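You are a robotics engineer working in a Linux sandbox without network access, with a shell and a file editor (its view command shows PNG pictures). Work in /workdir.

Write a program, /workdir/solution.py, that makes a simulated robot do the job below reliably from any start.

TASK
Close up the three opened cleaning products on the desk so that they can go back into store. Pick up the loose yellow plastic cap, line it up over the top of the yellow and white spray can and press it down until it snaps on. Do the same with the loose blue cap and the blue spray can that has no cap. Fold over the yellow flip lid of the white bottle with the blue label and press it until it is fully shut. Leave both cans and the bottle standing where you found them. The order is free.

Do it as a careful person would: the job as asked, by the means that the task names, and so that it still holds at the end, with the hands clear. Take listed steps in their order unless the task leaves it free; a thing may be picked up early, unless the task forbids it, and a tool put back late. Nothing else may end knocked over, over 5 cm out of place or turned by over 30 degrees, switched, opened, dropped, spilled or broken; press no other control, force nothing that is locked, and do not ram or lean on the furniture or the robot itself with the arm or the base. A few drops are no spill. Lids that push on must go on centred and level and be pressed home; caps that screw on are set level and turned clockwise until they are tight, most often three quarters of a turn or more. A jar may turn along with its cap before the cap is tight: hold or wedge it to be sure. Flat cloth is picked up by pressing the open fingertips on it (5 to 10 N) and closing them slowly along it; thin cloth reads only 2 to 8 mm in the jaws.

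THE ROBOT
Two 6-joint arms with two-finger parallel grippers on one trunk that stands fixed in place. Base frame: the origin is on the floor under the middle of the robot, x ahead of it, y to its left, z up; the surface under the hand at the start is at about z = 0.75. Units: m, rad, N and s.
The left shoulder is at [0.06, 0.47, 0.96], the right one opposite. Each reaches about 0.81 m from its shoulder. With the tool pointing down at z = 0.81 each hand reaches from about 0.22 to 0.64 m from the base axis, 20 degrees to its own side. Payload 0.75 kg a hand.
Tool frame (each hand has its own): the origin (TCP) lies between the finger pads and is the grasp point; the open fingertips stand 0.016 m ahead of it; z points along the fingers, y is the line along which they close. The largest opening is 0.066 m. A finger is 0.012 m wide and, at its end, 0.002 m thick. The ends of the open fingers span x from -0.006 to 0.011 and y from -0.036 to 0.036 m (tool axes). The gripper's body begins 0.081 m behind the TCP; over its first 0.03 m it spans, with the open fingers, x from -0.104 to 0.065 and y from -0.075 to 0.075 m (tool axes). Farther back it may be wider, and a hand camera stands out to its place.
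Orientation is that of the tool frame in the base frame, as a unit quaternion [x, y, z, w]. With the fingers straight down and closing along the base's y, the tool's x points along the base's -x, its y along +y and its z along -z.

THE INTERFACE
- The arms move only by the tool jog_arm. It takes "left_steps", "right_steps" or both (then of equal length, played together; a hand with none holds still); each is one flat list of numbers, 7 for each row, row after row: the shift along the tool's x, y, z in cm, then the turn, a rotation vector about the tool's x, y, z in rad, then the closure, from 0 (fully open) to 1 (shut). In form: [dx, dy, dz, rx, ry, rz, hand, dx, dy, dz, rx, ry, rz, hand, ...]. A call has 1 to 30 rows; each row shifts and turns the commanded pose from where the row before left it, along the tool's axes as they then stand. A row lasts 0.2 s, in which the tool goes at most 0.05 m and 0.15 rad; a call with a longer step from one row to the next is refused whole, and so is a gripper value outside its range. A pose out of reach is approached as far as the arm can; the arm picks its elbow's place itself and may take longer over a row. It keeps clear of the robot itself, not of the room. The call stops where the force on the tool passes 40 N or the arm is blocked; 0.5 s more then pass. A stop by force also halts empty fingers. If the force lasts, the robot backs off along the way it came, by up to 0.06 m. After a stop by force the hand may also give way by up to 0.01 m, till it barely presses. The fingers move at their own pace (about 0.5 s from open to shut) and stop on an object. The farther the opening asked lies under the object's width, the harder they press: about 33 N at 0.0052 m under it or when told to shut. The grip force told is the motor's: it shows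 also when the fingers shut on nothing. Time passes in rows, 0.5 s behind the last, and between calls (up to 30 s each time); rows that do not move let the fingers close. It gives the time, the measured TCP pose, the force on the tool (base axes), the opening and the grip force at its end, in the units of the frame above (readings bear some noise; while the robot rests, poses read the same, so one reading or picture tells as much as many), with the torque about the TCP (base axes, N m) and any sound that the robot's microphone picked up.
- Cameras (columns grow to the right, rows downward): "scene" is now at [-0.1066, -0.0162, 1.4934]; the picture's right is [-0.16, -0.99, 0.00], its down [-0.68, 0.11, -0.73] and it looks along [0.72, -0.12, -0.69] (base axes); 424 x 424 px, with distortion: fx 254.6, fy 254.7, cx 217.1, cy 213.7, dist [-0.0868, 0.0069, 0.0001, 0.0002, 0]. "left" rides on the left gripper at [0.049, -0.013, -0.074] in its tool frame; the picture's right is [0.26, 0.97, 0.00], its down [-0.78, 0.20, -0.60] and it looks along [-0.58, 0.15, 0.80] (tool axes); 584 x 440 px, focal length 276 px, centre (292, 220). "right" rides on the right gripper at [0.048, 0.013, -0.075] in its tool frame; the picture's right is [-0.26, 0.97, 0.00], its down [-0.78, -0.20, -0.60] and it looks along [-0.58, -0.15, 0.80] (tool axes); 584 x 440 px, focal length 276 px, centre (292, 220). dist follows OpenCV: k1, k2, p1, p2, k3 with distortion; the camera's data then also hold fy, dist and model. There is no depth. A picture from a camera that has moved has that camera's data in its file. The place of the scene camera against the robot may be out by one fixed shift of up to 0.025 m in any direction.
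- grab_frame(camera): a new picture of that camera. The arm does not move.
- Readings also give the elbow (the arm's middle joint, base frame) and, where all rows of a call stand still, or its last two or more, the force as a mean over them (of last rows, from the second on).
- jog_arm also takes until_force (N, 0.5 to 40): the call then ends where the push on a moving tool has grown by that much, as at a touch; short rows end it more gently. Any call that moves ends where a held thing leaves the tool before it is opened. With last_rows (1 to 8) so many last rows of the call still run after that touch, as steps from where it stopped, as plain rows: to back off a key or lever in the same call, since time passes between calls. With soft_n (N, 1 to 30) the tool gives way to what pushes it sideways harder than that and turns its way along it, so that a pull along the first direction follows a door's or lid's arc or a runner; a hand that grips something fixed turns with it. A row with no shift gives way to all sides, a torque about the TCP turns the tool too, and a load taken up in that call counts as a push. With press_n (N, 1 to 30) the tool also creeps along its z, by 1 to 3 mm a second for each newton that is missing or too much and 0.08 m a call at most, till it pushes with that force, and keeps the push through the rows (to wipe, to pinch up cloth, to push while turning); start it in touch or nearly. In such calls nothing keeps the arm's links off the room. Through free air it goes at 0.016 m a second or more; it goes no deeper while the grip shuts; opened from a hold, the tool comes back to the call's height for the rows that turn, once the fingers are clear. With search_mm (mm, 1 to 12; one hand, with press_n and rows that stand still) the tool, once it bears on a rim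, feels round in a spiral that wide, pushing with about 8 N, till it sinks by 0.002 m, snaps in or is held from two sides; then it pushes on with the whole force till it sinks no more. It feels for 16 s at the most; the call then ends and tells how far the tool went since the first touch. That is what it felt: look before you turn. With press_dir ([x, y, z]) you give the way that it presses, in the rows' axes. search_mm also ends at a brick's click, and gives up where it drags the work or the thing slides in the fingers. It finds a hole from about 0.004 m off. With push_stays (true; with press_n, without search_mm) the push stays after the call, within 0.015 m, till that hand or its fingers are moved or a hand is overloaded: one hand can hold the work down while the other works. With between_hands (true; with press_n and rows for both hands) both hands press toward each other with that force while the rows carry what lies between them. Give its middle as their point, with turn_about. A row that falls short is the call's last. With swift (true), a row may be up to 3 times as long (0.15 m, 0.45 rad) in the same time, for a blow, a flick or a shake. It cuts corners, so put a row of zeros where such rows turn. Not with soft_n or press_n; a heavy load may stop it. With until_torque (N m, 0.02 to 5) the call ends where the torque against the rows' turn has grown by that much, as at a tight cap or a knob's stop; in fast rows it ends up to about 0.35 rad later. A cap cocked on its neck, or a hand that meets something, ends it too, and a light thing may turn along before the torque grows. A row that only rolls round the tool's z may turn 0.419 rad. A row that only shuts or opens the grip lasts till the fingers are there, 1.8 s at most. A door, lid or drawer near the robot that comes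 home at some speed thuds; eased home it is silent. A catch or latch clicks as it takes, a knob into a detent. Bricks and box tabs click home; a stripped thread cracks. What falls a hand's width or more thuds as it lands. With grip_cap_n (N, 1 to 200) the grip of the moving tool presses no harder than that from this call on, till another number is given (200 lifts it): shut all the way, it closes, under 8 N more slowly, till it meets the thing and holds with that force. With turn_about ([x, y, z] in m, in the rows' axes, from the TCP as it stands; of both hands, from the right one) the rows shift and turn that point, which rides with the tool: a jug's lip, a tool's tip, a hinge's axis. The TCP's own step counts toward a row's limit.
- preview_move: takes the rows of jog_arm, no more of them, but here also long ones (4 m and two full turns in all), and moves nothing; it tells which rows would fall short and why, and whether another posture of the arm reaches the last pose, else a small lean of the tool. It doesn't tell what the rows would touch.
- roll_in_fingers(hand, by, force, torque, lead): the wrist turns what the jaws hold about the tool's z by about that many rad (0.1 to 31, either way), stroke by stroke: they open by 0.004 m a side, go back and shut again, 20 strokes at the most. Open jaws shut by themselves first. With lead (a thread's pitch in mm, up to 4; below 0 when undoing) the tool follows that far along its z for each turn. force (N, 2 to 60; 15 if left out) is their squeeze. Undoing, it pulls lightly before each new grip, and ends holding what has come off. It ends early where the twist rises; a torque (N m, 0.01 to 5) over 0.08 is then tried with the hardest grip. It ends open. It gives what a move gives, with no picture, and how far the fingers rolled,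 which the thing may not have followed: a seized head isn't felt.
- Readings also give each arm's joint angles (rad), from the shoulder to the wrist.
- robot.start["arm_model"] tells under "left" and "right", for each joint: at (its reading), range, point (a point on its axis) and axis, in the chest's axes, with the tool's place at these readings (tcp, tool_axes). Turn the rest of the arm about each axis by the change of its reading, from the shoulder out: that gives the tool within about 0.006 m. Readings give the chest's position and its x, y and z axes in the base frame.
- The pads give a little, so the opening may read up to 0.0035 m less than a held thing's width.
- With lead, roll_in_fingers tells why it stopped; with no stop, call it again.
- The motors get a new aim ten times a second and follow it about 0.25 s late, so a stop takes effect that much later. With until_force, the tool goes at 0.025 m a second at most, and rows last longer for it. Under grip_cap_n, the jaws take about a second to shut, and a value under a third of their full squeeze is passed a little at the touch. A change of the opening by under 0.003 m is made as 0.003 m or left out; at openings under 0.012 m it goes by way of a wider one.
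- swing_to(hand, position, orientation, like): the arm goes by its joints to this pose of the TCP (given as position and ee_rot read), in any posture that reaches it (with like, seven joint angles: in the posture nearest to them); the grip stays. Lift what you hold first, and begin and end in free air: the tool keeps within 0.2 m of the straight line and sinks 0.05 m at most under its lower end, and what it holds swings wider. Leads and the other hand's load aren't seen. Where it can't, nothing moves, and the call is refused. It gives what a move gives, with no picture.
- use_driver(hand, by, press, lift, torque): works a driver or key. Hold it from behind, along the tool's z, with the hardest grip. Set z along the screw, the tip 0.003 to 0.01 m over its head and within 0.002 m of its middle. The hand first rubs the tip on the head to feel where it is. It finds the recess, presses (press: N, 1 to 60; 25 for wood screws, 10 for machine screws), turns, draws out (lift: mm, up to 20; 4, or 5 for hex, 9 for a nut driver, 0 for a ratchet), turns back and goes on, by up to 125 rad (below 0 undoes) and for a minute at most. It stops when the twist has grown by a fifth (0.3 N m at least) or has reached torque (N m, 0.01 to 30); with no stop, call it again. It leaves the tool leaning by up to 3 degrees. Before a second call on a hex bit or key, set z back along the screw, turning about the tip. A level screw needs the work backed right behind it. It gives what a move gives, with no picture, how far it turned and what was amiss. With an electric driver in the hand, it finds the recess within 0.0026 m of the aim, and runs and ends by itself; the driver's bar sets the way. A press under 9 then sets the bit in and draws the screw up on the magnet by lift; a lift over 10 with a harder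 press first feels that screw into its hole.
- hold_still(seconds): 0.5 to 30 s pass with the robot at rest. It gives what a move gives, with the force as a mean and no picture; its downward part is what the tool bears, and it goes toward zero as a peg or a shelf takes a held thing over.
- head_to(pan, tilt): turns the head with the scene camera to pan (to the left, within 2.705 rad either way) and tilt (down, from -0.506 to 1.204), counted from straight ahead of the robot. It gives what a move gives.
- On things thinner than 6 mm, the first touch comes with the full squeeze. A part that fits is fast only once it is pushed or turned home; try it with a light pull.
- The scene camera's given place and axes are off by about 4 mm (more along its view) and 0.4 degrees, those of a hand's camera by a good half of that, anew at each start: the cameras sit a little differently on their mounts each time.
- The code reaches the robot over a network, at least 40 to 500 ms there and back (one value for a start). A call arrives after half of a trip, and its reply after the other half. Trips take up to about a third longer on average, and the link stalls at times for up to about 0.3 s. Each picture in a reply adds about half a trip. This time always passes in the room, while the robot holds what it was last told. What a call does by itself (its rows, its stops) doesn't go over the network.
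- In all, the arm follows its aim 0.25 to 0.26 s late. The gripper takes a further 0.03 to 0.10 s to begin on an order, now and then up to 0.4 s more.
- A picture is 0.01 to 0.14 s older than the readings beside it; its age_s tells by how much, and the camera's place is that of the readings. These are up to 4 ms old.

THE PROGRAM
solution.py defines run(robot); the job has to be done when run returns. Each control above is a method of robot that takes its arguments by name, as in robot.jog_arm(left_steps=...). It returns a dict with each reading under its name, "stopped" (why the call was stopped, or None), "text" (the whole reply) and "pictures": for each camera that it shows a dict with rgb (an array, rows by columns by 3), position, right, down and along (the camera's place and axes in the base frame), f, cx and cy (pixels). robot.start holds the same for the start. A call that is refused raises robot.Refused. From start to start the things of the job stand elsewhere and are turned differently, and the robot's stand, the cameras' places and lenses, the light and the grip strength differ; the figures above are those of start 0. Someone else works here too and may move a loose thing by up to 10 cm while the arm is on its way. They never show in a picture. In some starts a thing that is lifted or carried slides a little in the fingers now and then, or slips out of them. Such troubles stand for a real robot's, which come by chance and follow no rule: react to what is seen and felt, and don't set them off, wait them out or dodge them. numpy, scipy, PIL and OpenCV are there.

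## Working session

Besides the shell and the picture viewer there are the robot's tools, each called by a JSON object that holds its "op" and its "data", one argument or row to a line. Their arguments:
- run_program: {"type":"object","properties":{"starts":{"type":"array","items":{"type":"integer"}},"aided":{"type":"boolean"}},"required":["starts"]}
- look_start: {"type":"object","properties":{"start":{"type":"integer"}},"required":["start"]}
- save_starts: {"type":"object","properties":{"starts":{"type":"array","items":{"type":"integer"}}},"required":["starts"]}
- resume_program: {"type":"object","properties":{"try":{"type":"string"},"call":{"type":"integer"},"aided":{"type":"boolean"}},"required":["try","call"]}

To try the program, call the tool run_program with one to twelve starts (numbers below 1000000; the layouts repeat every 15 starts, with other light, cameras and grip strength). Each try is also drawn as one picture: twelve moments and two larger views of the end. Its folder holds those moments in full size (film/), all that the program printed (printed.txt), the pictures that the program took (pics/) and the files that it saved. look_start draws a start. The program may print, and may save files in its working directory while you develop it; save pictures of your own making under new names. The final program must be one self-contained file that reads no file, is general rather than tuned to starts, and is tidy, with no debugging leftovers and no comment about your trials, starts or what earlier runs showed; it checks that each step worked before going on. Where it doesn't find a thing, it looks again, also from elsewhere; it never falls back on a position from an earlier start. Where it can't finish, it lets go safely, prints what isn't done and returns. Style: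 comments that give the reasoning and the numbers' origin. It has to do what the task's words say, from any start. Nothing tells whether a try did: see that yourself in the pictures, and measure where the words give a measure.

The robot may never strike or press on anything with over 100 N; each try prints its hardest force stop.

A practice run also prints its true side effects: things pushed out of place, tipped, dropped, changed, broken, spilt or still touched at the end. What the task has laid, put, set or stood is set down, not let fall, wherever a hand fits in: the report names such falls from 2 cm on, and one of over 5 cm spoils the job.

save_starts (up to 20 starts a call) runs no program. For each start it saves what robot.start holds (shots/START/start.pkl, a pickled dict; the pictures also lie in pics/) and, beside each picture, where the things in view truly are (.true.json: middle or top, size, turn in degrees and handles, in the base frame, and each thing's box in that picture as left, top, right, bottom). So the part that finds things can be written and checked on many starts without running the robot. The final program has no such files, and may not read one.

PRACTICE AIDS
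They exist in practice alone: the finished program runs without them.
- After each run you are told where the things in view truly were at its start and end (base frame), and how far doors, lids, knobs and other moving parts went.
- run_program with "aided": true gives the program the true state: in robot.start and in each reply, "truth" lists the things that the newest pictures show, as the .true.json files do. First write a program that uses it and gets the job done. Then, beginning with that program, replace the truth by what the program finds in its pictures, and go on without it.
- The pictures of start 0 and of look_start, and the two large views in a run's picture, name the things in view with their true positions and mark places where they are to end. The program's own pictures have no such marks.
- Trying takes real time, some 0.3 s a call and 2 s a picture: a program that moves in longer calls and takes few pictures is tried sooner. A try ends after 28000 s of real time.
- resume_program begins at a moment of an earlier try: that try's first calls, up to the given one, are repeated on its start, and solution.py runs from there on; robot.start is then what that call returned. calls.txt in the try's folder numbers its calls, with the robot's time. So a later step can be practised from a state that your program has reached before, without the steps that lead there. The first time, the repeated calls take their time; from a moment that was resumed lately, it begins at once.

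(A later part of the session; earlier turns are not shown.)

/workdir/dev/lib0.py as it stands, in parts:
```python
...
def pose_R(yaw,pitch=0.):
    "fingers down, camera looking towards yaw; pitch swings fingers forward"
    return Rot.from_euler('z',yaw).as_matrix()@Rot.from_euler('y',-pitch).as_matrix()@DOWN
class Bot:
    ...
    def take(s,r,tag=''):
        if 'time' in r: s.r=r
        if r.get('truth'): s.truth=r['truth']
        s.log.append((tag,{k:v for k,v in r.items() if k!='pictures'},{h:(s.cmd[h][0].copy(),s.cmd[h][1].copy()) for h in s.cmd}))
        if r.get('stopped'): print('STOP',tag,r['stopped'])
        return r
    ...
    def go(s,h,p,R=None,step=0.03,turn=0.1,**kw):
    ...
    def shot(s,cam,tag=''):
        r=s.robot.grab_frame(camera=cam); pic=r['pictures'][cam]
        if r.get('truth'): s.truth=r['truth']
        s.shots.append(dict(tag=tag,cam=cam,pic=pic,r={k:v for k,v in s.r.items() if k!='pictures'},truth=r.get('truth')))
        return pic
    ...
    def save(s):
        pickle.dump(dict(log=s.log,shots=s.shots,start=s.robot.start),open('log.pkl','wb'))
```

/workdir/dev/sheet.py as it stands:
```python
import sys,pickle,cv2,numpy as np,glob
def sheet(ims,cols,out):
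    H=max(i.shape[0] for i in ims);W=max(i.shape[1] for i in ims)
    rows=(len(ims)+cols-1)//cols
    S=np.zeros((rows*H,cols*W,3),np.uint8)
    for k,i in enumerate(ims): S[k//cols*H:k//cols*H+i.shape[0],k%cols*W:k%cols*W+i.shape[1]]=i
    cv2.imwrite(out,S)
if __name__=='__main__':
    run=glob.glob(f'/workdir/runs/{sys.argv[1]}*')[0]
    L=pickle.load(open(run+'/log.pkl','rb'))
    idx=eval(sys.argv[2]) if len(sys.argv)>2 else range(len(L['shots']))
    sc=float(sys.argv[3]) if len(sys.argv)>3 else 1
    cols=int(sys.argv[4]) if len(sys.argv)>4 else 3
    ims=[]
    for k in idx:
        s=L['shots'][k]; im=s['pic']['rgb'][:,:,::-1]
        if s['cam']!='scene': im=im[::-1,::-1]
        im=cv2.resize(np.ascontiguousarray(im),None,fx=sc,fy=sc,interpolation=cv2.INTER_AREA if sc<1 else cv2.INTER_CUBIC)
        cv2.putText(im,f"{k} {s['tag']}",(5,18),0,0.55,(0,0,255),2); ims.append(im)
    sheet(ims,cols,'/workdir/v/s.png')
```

View /workdir/v/s.png

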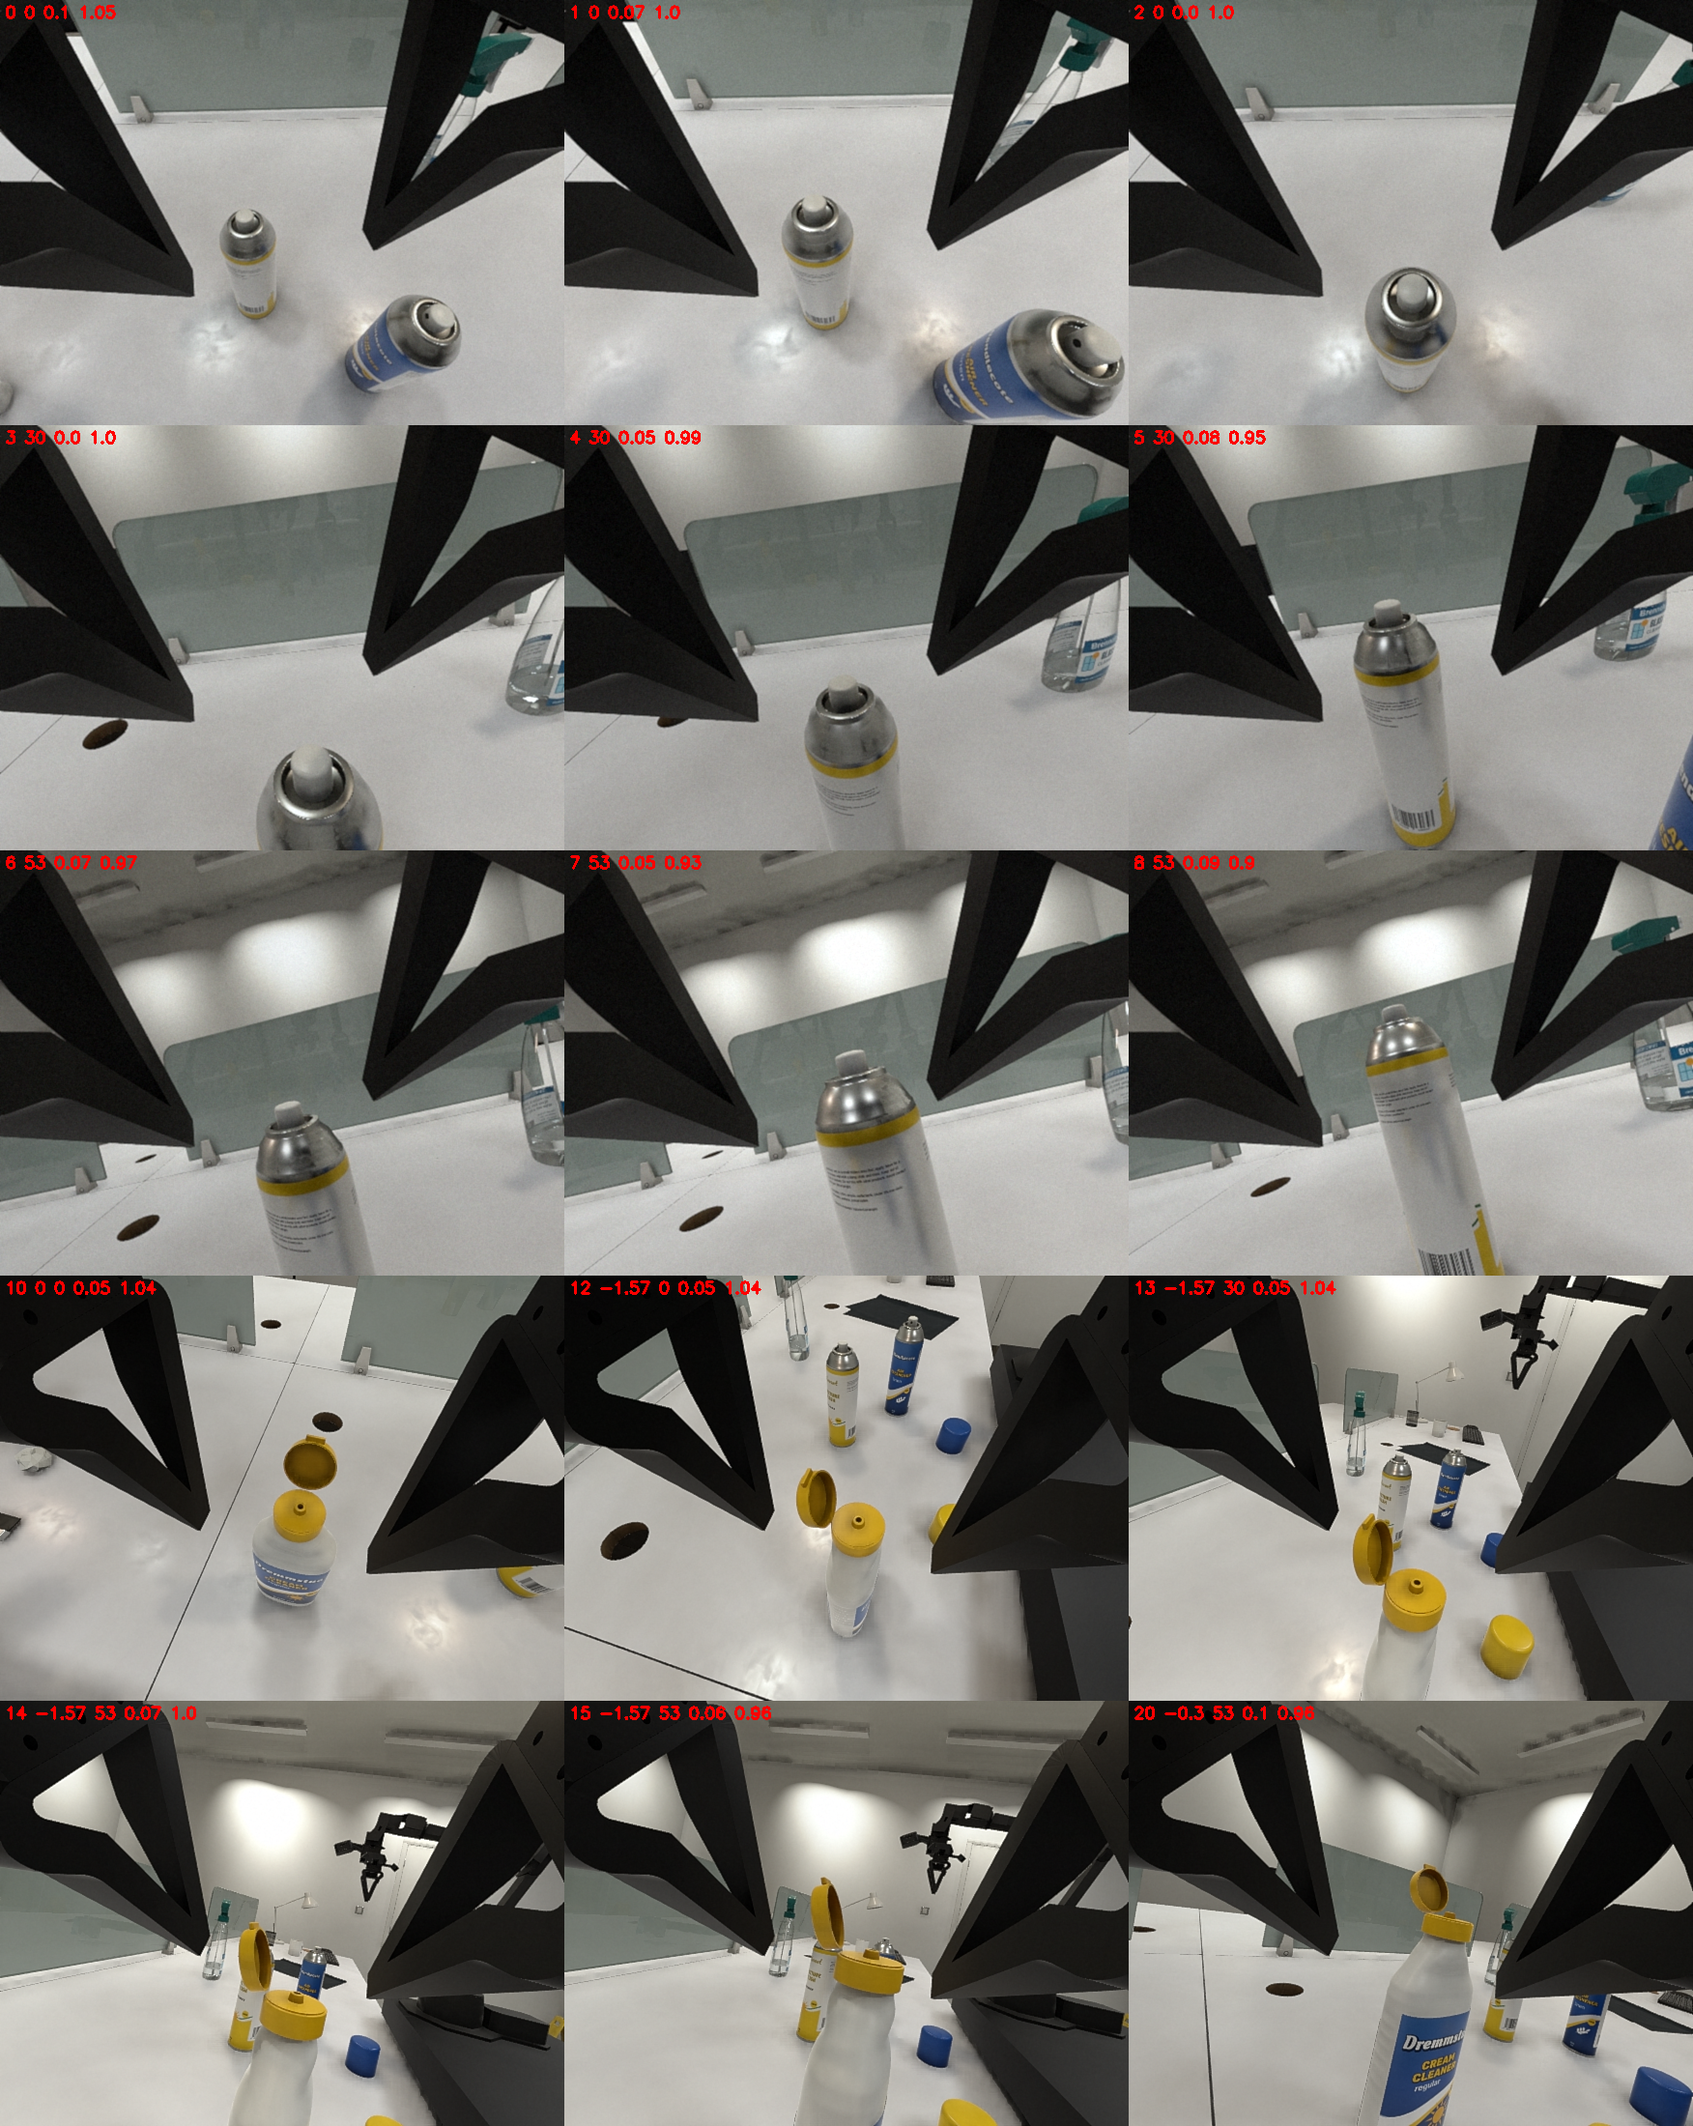

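```bash
cd /workdir; cat > dev/crop.py <<'E'
import sys,pickle,cv2,numpy as np,glob
from sheet import sheet
def load(run): return pickle.load(open(glob.glob(f'/workdir/runs/{run}*')[0]+'/log.pkl','rb'))
def crop(im,x0,y0,w,h,sc):
    "in upright (turned) picture coords"
    c=np.ascontiguousarray(im[::-1,::-1,::-1][y0:y0+h,x0:x0+w])
    return cv2.resize(c,None,fx=sc,fy=sc,interpolation=cv2.INTER_CUBIC)
E
cd dev; python3 -c "
from crop import *
L=load('003');S=L['shots']
sheet([crop(S[7]['pic']['rgb'],240,190,150,150,4),crop(S[15]['pic']['rgb'],225,170,150,150,4),crop(S[2]['pic']['rgb'],215,265,150,150,4),crop(S[13]['pic']['rgb'],215,235,150,150,4)],2,'/workdir/v/s.png')"
```

```text
(no output)
```

View /workdir/v/s.png

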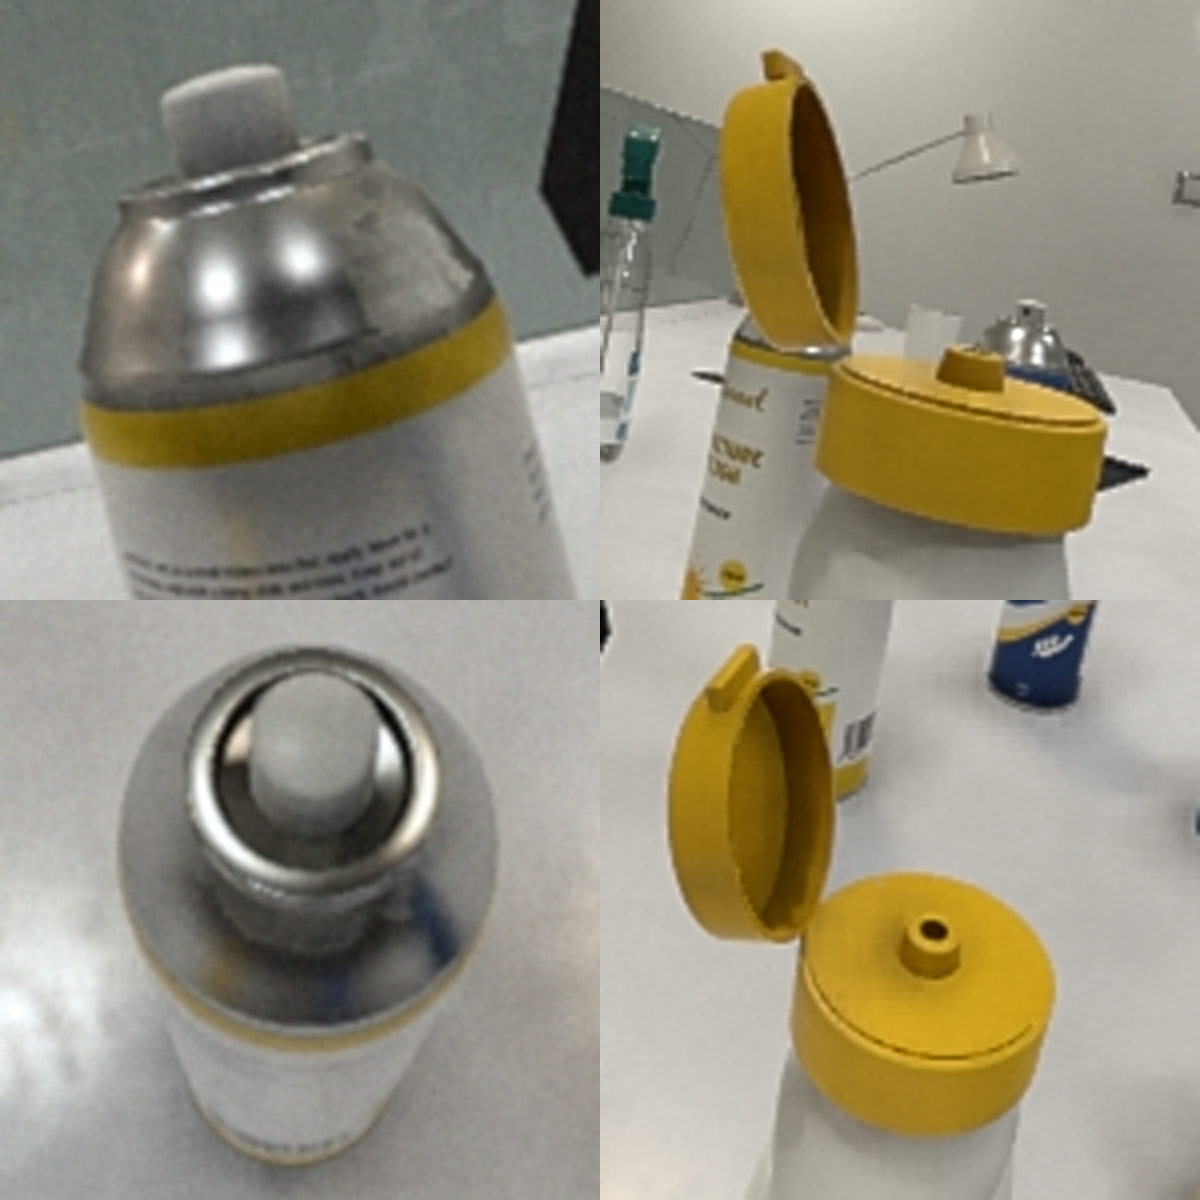

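```bash
cd /workdir/dev; cat > vis0.py <<'E'
import numpy as np, cv2
from scipy.spatial.transform import Rotation as Rot
def unit(v): return v/np.linalg.norm(v,axis=-1,keepdims=True)
def rot(v): return Rot.from_rotvec(v).as_matrix()
class View:
    def __init__(s,pic):
        s.rgb=pic['rgb']; s.h,s.w=s.rgb.shape[:2]
        s.C=np.array(pic['position'],float)
        u,_,vt=np.linalg.svd(np.c_[pic['right'],pic['down'],pic['along']]); s.R=u@vt
        s.f=np.array([pic['f'],pic.get('fy',pic['f'])]); s.c=np.array([pic['cx'],pic['cy']])-0.5
        s.dist=np.array(pic.get('dist',np.zeros(5)),float)
        im=s.rgb.astype(np.float32)
        sm=cv2.GaussianBlur(im,(0,0),1.5); L=sm.mean(2)
        sel=(L>np.percentile(L,60))&(sm.max(2)<250)
        w=np.median(sm[sel],axis=0); im=im/w; s.im=im
        r,g,b=im[...,0],im[...,1],im[...,2]; s.L=(r+g+b)/3
        s.yb=((r+g)/2-b)
        s.ch=np.dstack([s.L,s.yb,(r-g)])
    def proj(s,X,C=None,R=None):
        P=(X-(s.C if C is None else C))@(s.R if R is None else R)
        z=np.maximum(P[...,2:],1e-3); n=P[...,:2]/z
        r2=np.minimum((n**2).sum(-1,keepdims=True),3)
        return n*(1+s.dist[0]*r2+s.dist[1]*r2**2)*s.f+s.c
    def ray(s,px):
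        d=(np.asarray(px,float)-s.c)/s.f; n=d
        for i in range(8):
            r2=(n**2).sum(-1,keepdims=True); n=d/(1+s.dist[0]*r2+s.dist[1]*r2**2)
        return unit(np.concatenate([n,np.ones_like(n[...,:1])],-1)@s.R.T)
    def sample(s,img,px):
        px=px.astype(np.float32); return cv2.remap(img,px[...,0],px[...,1],cv2.INTER_LINEAR,borderMode=cv2.BORDER_REPLICATE)
PHI=np.linspace(0,2*np.pi,72,endpoint=False)
def ringpts(prof):
    return np.concatenate([np.c_[r*np.cos(PHI),r*np.sin(PHI),np.full(len(PHI),z)] for r,z in prof])
def hull(prof,eye,n):
    "outline of a convex solid of revolution seen from eye (object axes): points, tangents"
    X=ringpts(prof); a=unit(unit(X-eye).mean(0)); e1=unit(np.cross(a,[0.01,0.02,1])); e2=np.cross(a,e1)
    P=X-eye; d=np.maximum(P@a,1e-4); uv=np.c_[P@e1,P@e2]/d[:,None]
    i=cv2.convexHull((uv*1000).astype(np.float32),returnPoints=False)[:,0]; i=np.r_[i,i[0]]
    s=np.r_[0,np.cumsum(np.linalg.norm(np.diff(unit(P[i]),axis=0),axis=1))]
    t=(np.arange(n)+.5)/n*s[-1]
    at=lambda t:np.stack([np.interp(t%s[-1],s,X[i,k]) for k in range(3)],1)
    h=s[-1]/200
    return at(t),at(t+h)-at(t-h)
def arc(r,z,eye,n,full=False):
    pc=np.arctan2(eye[1],eye[0]); rho=np.hypot(eye[0],eye[1])
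    half=np.pi if full else np.arccos(min(1,r/rho))*0.92
    ph=pc+((np.arange(n)+.5)/n*2-1)*half
    return np.c_[r*np.cos(ph),r*np.sin(ph),np.full(n,z)],np.c_[-np.sin(ph),np.cos(ph),0*ph]*1e-3
def hides(prof,eye,X):
    "which points X lie inside the outline of the solid"
    Q=ringpts(prof); a=unit(unit(Q-eye).mean(0)); e1=unit(np.cross(a,[0.01,0.02,1])); e2=np.cross(a,e1)
    f=lambda P:(np.c_[P@e1,P@e2]/np.maximum(P@a,1e-4)[:,None]*1000).astype(np.float32)
    H=cv2.convexHull(f(Q-eye))
    return np.array([cv2.pointPolygonTest(H,(float(u),float(v)),False)>0 for u,v in f(X-eye)])
E
cat > t1.py <<'E'
from vis0 import *; from crop import *
CAN=[(.0285,0.002),(.0285,.160),(.0270,.166),(.0240,.173),(.0195,.179),(.017,.183)]
BUT=[(.008,.18),(.008,.195)]
CAP=[(.0285,0),(.0285,.047),(.026,.052)]
COL=[(.02,.192),(.02,.205)]
L=load('003');S=L['shots']
ims=[]
for k in [0,2,5,7,10,12,14,15]:
    v=View(S[k]['pic']); im=cv2.resize(v.rgb[:,:,::-1],None,fx=1,fy=1)
    for t in L['start']['truth']:
        for prof in {'furniture polish can':[CAN,BUT],'air freshener can':[CAN,BUT],'lid':[CAP],'cream cleaner':[COL]}.get(t['name'],[]):
            o=np.r_[t['centre'][:2],.75]
            if (o-v.C)@v.R[:,2]<0.03: continue
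            X,T=hull(prof,v.C-o,80)
            for p in v.proj(X+o):
                if abs(p).max()<2000: cv2.circle(im,(int(round(p[0])),int(round(p[1]))),0,(0,0,255),-1)
    ims.append(im[::-1,::-1][120:,100:500])
sheet(ims,4,'/workdir/v/s.png')
E
python3 t1.py
```

```text
(no output)
```

View /workdir/v/s.png

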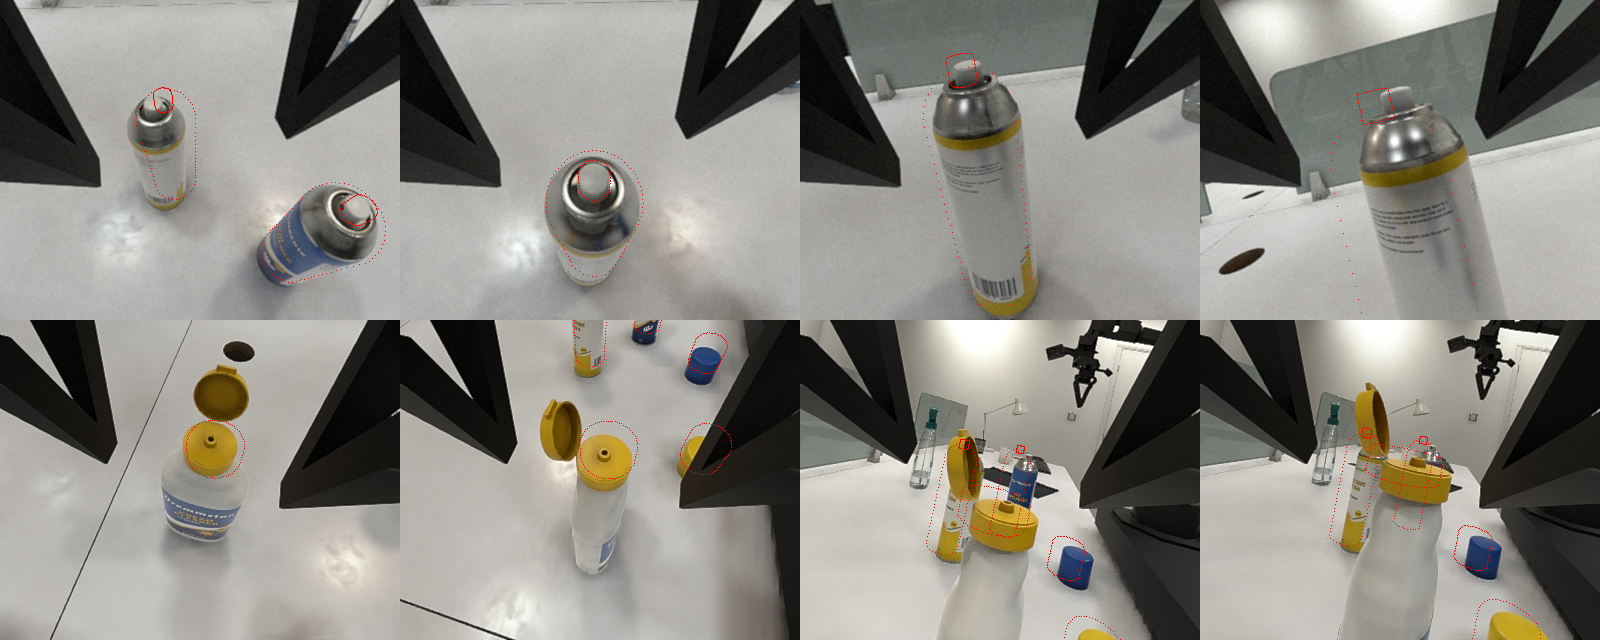

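```bash
cd /workdir; cat > solution.py <<'E'
import sys; sys.path.insert(0,'/workdir/dev')
from lib0 import *
def run(robot):
    b=Bot(robot); rng=np.random.default_rng(1)
    T={t['name']:np.array(t['centre']) for t in b.truth}
    mid=(T['furniture polish can']+T['air freshener can'])/2
    try:
        b.go('left',[0.3,0.5,1.12],pose_R(0))
        for h,sy in (('right',-1),('left',1)):
            sh=np.array([0.06,0.47*sy,0.96])
            tgt=mid if h=='right' else (T['cream cleaner']+T['furniture polish can'])/2
            n=0
            while n<(16 if h=='right' else 8):
                yaw=np.arctan2(*(tgt-sh)[1::-1])+rng.uniform(-0.7,0.7); pitch=rng.choice([0,0,15,30])
                d=np.array([np.cos(yaw),np.sin(yaw),0])
                z=rng.uniform(1.02,1.1)+(0.03 if h=='left' else 0)
                p=tgt-d*((z-0.8)*np.tan(np.radians(pitch+20))-0.03)+rng.uniform(-.04,.04,3);p[2]=z
                R=pose_R(yaw,np.radians(pitch))
                w=p-0.2*R[:,2]-sh
                if np.linalg.norm(w)>0.58 or np.hypot(w[0],w[1])<0.12 or p[0]<0.15: continue
                n+=1
                b.go(h,p,R); b.take(robot.hold_still(seconds=0.5)); b.shot(h,f'{n}')
                if n%4==0 and h=='right':
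                    for dp,dr in (([0.02,0,0],0),([-0.02,0,0],0),([0,0.02,0],0),([0,-0.02,0],0),([0,0,0],0.15),([0,0,0],-0.15)):
                        b.go(h,p+dp,R@Rot.from_euler('z',dr).as_matrix()); b.go(h,p,R); b.shot(h,f'{n} {dp} {dr}')
            if h=='right': b.go(h,[0.3,-0.5,1.12],pose_R(0))
    finally:
        b.save()
E
```

```text
(no output)
```

{"op": "run_program", "data": {
  "starts": [0,2,11],
  "aided": true
}}

```text
start 0: the program ran to its end; ended at 127 s after 146 calls; force stops 0; side effects: none; picture: runs/004_start0/film.png
truly, at the start (base frame, m): furniture polish can middle [0.49, -0.238, 0.847], turned 135.0 degrees; air freshener can middle [0.395, -0.373, 0.847], turned 170.0 degrees; cream cleaner flip lid middle [0.421, 0.08, 0.974], turned to 110.0 degrees (shut 0.0, open 150.0); cream cleaner middle [0.39, 0.08, 0.853], turned -90.0 degrees; lid middle [0.27, -0.06, 0.776], turned -90.0 degrees; lid middle [0.27, -0.28, 0.776], turned -90.0 degrees
truly, at the end (base frame, m): furniture polish can middle [0.49, -0.238, 0.847], turned 135.0 degrees; air freshener can middle [0.395, -0.373, 0.847], turned 170.0 degrees; cream cleaner flip lid middle [0.421, 0.08, 0.974], turned to 110.0 degrees (shut 0.0, open 150.0); cream cleaner middle [0.39, 0.08, 0.853], turned -90.0 degrees; lid middle [0.27, -0.06, 0.776], turned -90.0 degrees; lid middle [0.27, -0.28, 0.776], turned -90.0 degrees; spray head middle [0.715, -0.574, 0.884], turned -71.0 degrees
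truly, parts that move: cream cleaner flip lid turns from 0 (shut) to 150 (open) degrees: 110 at the start, 110 to 110 on the way, 110 at the end; spray trigger turns from 0 (shut) to 19 (open) degrees: -0 at the start, -0 to -0 on the way, -0 at the end; spray nozzle turns from 0 (shut) to 90 (open) degrees: 0 at the start, 0 to 0 on the way, 0 at the end

start 2: the program ran to its end; ended at 171 s after 146 calls; force stops 0; side effects: none; picture: runs/004_start2/film.png
truly, at the start (base frame, m): furniture polish can middle [0.383, -0.079, 0.847], turned 62.0 degrees; air freshener can middle [0.525, -0.219, 0.847], turned 84.0 degrees; cream cleaner flip lid middle [0.421, 0.13, 0.974], turned to 110.0 degrees (shut 0.0, open 150.0); cream cleaner middle [0.39, 0.13, 0.853], turned -90.0 degrees; lid middle [0.27, -0.01, 0.776], turned -90.0 degrees; lid middle [0.27, -0.23, 0.776], turned -90.0 degrees
truly, at the end (base frame, m): furniture polish can middle [0.383, -0.079, 0.847], turned 62.0 degrees; air freshener can middle [0.525, -0.219, 0.847], turned 84.0 degrees; cream cleaner flip lid middle [0.421, 0.13, 0.974], turned to 110.0 degrees (shut 0.0, open 150.0); cream cleaner middle [0.39, 0.13, 0.853], turned -90.0 degrees; lid middle [0.27, -0.01, 0.776], turned -90.0 degrees; lid middle [0.27, -0.23, 0.776], turned -90.0 degrees; spray head middle [0.716, -0.429, 0.884], turned -71.0 degrees
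truly, parts that move: cream cleaner flip lid turns from 0 (shut) to 150 (open) degrees: 110 at the start, 110 to 110 on the way, 110 at the end; spray trigger turns from 0 (shut) to 19 (open) degrees: -0 at the start, -0 to -0 on the way, -0 at the end; spray nozzle turns from 0 (shut) to 90 (open) degrees: 0 at the start, 0 to 0 on the way, 0 at the end

start 11: the program ran to its end; ended at 155 s after 146 calls; force stops 0; side effects: none; picture: runs/004_start11/film.png
truly, at the start (base frame, m): furniture polish can middle [0.532, -0.099, 0.847], turned -49.0 degrees; air freshener can middle [0.49, -0.219, 0.847], turned -32.0 degrees; cream cleaner flip lid middle [0.42, 0.08, 0.974], turned to 110.0 degrees (shut 0.0, open 150.0); cream cleaner middle [0.39, 0.08, 0.853], turned -90.0 degrees; lid middle [0.27, -0.06, 0.776], turned -90.0 degrees; lid middle [0.27, -0.28, 0.776], turned -90.0 degrees
truly, at the end (base frame, m): furniture polish can middle [0.532, -0.099, 0.847], turned -49.0 degrees; air freshener can middle [0.49, -0.219, 0.847], turned -32.0 degrees; cream cleaner flip lid middle [0.42, 0.08, 0.974], turned to 110.0 degrees (shut 0.0, open 150.0); cream cleaner middle [0.39, 0.08, 0.853], turned -90.0 degrees; lid middle [0.27, -0.28, 0.776], turned -90.0 degrees; paper ball middle [0.48, 0.561, 0.766], turned -90.0 degrees; lid middle [0.27, -0.06, 0.776], turned -90.0 degrees
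truly, parts that move: cream cleaner flip lid turns from 0 (shut) to 150 (open) degrees: 110 at the start, 110 to 110 on the way, 110 at the end
```

```bash
cd /workdir/dev; cat > fit0.py <<'E'
from vis0 import *; from crop import *
from scipy import ndimage as ndi
P0=dict(rc=.0285,zs=.160,r1=.0270,r2=.0240,r3=.0195,rr=.017,zr=.183,rb=.008,zb=.195,zl=.156,zl2=.148,z0=0.002,
        rcap=.0285,hcap=.047,rtop=.026,ztop=.052,rcol=.0195,zc0=.192,zc1=.205,rcupin=.013,zcupin=.184)
def parts(name,P):
    "list of (type, geometry, kind, n)"
    if 'can' in name:
        body=[(P['rc'],P['z0']),(P['rc'],P['zs']),(P['r1'],.166),(P['r2'],.173),(P['r3'],.179),(P['rr'],P['zr'])]
        col='y' if 'polish' in name else 'b'
        out=[('hull',body,'any',110),('arc',(P['rc'],P['zl']),col+'dn',24)]
        if col=='y': out.append(('arc',(P['rc'],P['zl2']),'yup',24))
        return out
    if name.startswith('lid'): return [('hull',[(P['rcap'],0),(P['rcap'],P['hcap']),(P['rtop'],P['ztop'])],name[-1],60)]
    if name=='cream cleaner': return [('hull',[(P['rcol'],P['zc0']),(P['rcol'],P['zc1'])],'y',50)]
    return []
def prep(v):
    mx=cv2.GaussianBlur(v.im.max(2),(0,0),1); 
    dark=(mx<0.25)&(np.abs(cv2.GaussianBlur(v.yb,(0,0),1))<0.05)
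    dark=cv2.morphologyEx(dark.astype(np.uint8),cv2.MORPH_OPEN,np.ones((5,5),np.uint8))
    lab,n=ndi.label(dark); ids=np.unique(np.r_[lab[0],lab[-1],lab[:,0],lab[:,-1]]); m=np.isin(lab,ids[ids>0])
    m[:2]=m[-2:]=True; m[:,:2]=m[:,-2:]=True
    v.free=cv2.distanceTransform((~m).astype(np.uint8),cv2.DIST_L2,3)
    sm=cv2.GaussianBlur(v.ch,(0,0),1.2)
    v.gx=cv2.Sobel(sm,cv2.CV_32F,1,0)/8; v.gy=cv2.Sobel(sm,cv2.CV_32F,0,1)/8
    return v
def model(objs,P,C):
    X=[];T=[];K=[];O=[]
    for j,(name,o) in enumerate(objs):
        for ty,g,kind,n in parts(name,P):
            if ty=='hull': x,t=hull(g,C-o,n)
            else:
                x,t=arc(g[0],g[1],C-o,n)
                if kind.endswith('up'): t=-t
            X.append(x+o);T.append(t);K+=[kind[0]]*len(x);O+=[j]*len(x)
    return np.concatenate(X),np.concatenate(T),np.array(K),np.array(O)
def pix(v,X,T,C,R):
    p=v.proj(X,C,R); t=unit(v.proj(X+unit(T)*1e-4,C,R)-p+1e-12); return p,np.c_[t[:,1],-t[:,0]]
def strength(d,K):
    "d: ...x3 derivative along the outward normal"
    a=np.sqrt(d[...,0]**2+d[...,1]**2+d[...,2]**2)
    k=K.reshape((-1,)+(1,)*(a.ndim-1))
    return np.where(k=='y',-d[...,1],np.where(k=='b',d[...,1],a))
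def edges(v,p,n,K,reach):
    t=np.arange(-reach-1,reach+1.01,.5); tg=np.c_[-n[:,1],n[:,0]]
    pr=sum(v.sample(v.ch,p[:,None]+t[None,:,None]*n[:,None]+o*tg[:,None]) for o in(-1.5,0,1.5))/3
    d=(pr[:,4:]-pr[:,:-4])/2; t=t[2:-2]; s=np.maximum(strength(d,K),0)
    peak=np.zeros_like(s,bool); peak[:,1:-1]=(s[:,1:-1]>=s[:,:-2])&(s[:,1:-1]>s[:,2:])
    i=np.argmax(peak*np.sqrt(s)*np.exp(-.5*(t/(reach*.8))**2),1); r=np.arange(len(p)); i=np.clip(i,1,len(t)-2)
    a,b,c=s[r,i-1],s[r,i],s[r,i+1]
    off=t[i]+np.clip(.25*(a-c)/np.minimum(a-2*b+c,-1e-9),-.25,.25)
    q=p+off[:,None]*n
    w=np.clip((b-.008)/.03,0,1)*peak[r,i]*(v.sample(v.free,q[:,None])[:,0]>3)*(v.sample(v.free,p[:,None])[:,0]>2)
    return q,w
def coarse(v,p,n,K,W):
    g=np.arange(-W,W+1,1.5); sx,sy=np.meshgrid(g,g); sh=np.c_[sx.ravel(),sy.ravel()]
    q=p[:,None]+sh[None]
    d=v.sample(v.gx,q)*n[:,0,None,None]+v.sample(v.gy,q)*n[:,1,None,None]
    s=np.clip(strength(d,K)/np.where(K=='a',.05,.03)[:,None],0,1)*np.where(K=='a',.6,1)[:,None]
    s=np.where(v.sample(v.free,q)>3,s,.12).sum(0)
    return sh[np.argmax(s)]
def objects(truth):
    out=[]; lids=sorted([t for t in truth if t['name']=='lid'],key=lambda t:-t['centre'][1])
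    for t in truth:
        if 'can' in t['name'] or t['name']=='cream cleaner': out.append((t['name'],np.r_[t['centre'][:2],.75]))
    for t,c in zip(lids,'yb'): out.append(('lid'+c,np.r_[t['centre'][:2],.75]))
    return out
def visible(v,objs,P,X,O,C,R):
    p=v.proj(X,C,R); ok=((X-C)@R[:,2]>.03)&(p>-30).all(1)&(p<[v.w+30,v.h+30]).all(1)
    for j,(name,o) in enumerate(objs):
        occ=[parts(name,P)[0][1]]
        if name=='cream cleaner': occ=[[(.04,0),(.04,.16),(.02,.205)],[(.035,.205),(.035,.25)]]
        if (o+[0,0,.1]-C)@R[:,2]<.03: continue
        far=np.linalg.norm((X-C)[:,:2],axis=1)>np.linalg.norm((o-C)[:2])
        sel=(O!=j)&far&ok
        if sel.any():
            for g in occ: ok[np.flatnonzero(sel)[hides(g,C-o,X[sel]-o)]]=False
    return ok
def campose(v,objs,P,C=None,R=None):
    first=C is None
    if first: C,R=v.C.copy(),v.R.copy()
    for it,reach in enumerate([0,8,8,6,5,4,3,3,2.5,2.5] if first else [3,2.5,2.5]):
        X,T,K,O=model(objs,P,C); ok=visible(v,objs,P,X,O,C,R); X,T,K,O=X[ok],T[ok],K[ok],O[ok]
        p,n=pix(v,X,T,C,R)
        if reach==0:
            q=p.copy()
            sh=coarse(v,p,n,K,36)
            for j in set(O): 
                m=O==j; q[m]+=sh+coarse(v,p[m]+sh,n[m],K[m],14)
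            w=(v.sample(v.free,q[:,None])[:,0]>3)*1.; sc=3
        else: q,w=edges(v,p,n,K,reach); sc=reach/4
        for k in range(4):
            f=lambda x:((v.proj(X,C+x[:3],rot(x[3:])@R)-q)*n).sum(1)
            r=f(np.zeros(6)); J=np.stack([(f(e*1e-5)-r)/1e-5 for e in np.eye(6)],1)
            W=w/(1+(r/sc)**2)
            pr=np.r_[[1/.01]*3,[1/.06]*3]**2*sc**2*4; x0=np.r_[C-v.C,Rot.from_matrix(R@v.R.T).as_rotvec()]
            H=J.T@(W[:,None]*J)+np.diag(pr); x=-np.linalg.solve(H,J.T@(W*r)+pr*x0)
            C=C+x[:3];R=rot(x[3:])@R
    return dict(C=C,R=R,X=X,q=q,n=n,w=w,r=r,K=K,O=O,ok=ok,cov=np.linalg.inv(H))
def draw(v,F,sc=1):
    im=cv2.resize(v.rgb[:,:,::-1],None,fx=sc,fy=sc,interpolation=cv2.INTER_CUBIC)
    for p,w,r in zip((v.proj(F['X'],F['C'],F['R'])+.5)*sc-.5,F['w'],F['r']):
        cv2.circle(im,(int(round(p[0])),int(round(p[1]))),int(sc>1),(0,255,0) if w>.3 and abs(r)<1 else (0,0,255),-1)
    return np.ascontiguousarray(im[::-1,::-1])
if __name__=='__main__':
    L=load('004_start0');S=L['shots']; objs=objects(L['start']['truth']); ims=[]
    for k in [0,1,2,3,10,11,20,41,44]:
        v=prep(View(S[k]['pic'])); F=campose(v,objs,P0)
        print(k,np.round(1000*(F['C']-v.C),1),np.round(np.degrees(Rot.from_matrix(F['R']@v.R.T).as_rotvec()),2),np.round(np.sqrt(np.diag(F['cov']))*1000,1))
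        ims.append(draw(v,F))
    sheet(ims,3,'/workdir/v/s.png')
E
python3 fit0.py
```

```text
0 [ 1.3  1.5 -6.3] [-0.21  3.84 -2.82] [1.2 0.7 1.  2.1 2.6 1.8]
1 [-5.3 11.8 -6. ] [-2.74 -2.67 -3.56] [0.5 0.7 0.5 2.1 2.  1.9]
2 [2.5 7.4 1.2] [-2.07 -1.06 -4.23] [0.7 0.9 0.6 2.6 2.2 1.8]
3 [-7.5  8.2  0.3] [-2.36 -2.02 -4.09] [0.6 0.6 0.7 1.9 1.9 1.1]
10 [-3.5  1.2 -9.6] [ 0.22 -3.43 -2.92] [1.  1.2 0.6 2.7 2.7 2.7]
11 [-10.2   3.4   5.5] [-2.38  0.02 -4.21] [0.6 0.4 0.7 1.3 2.  1.1]
20 [ -6.8   6.6 -12. ] [ 1.84 -4.23 -1.78] [1.5 1.8 1.5 3.2 4.3 3.1]
41 [ 1.4 -2.2 13.7] [-0.48  2.64 -0.22] [1.2 0.8 0.9 1.6 2.6 1.6]
44 [ 2.1 -1.9  8.5] [-1.26  1.06  0.14] [0.6 0.4 0.8 1.5 1.8 0.8]
```

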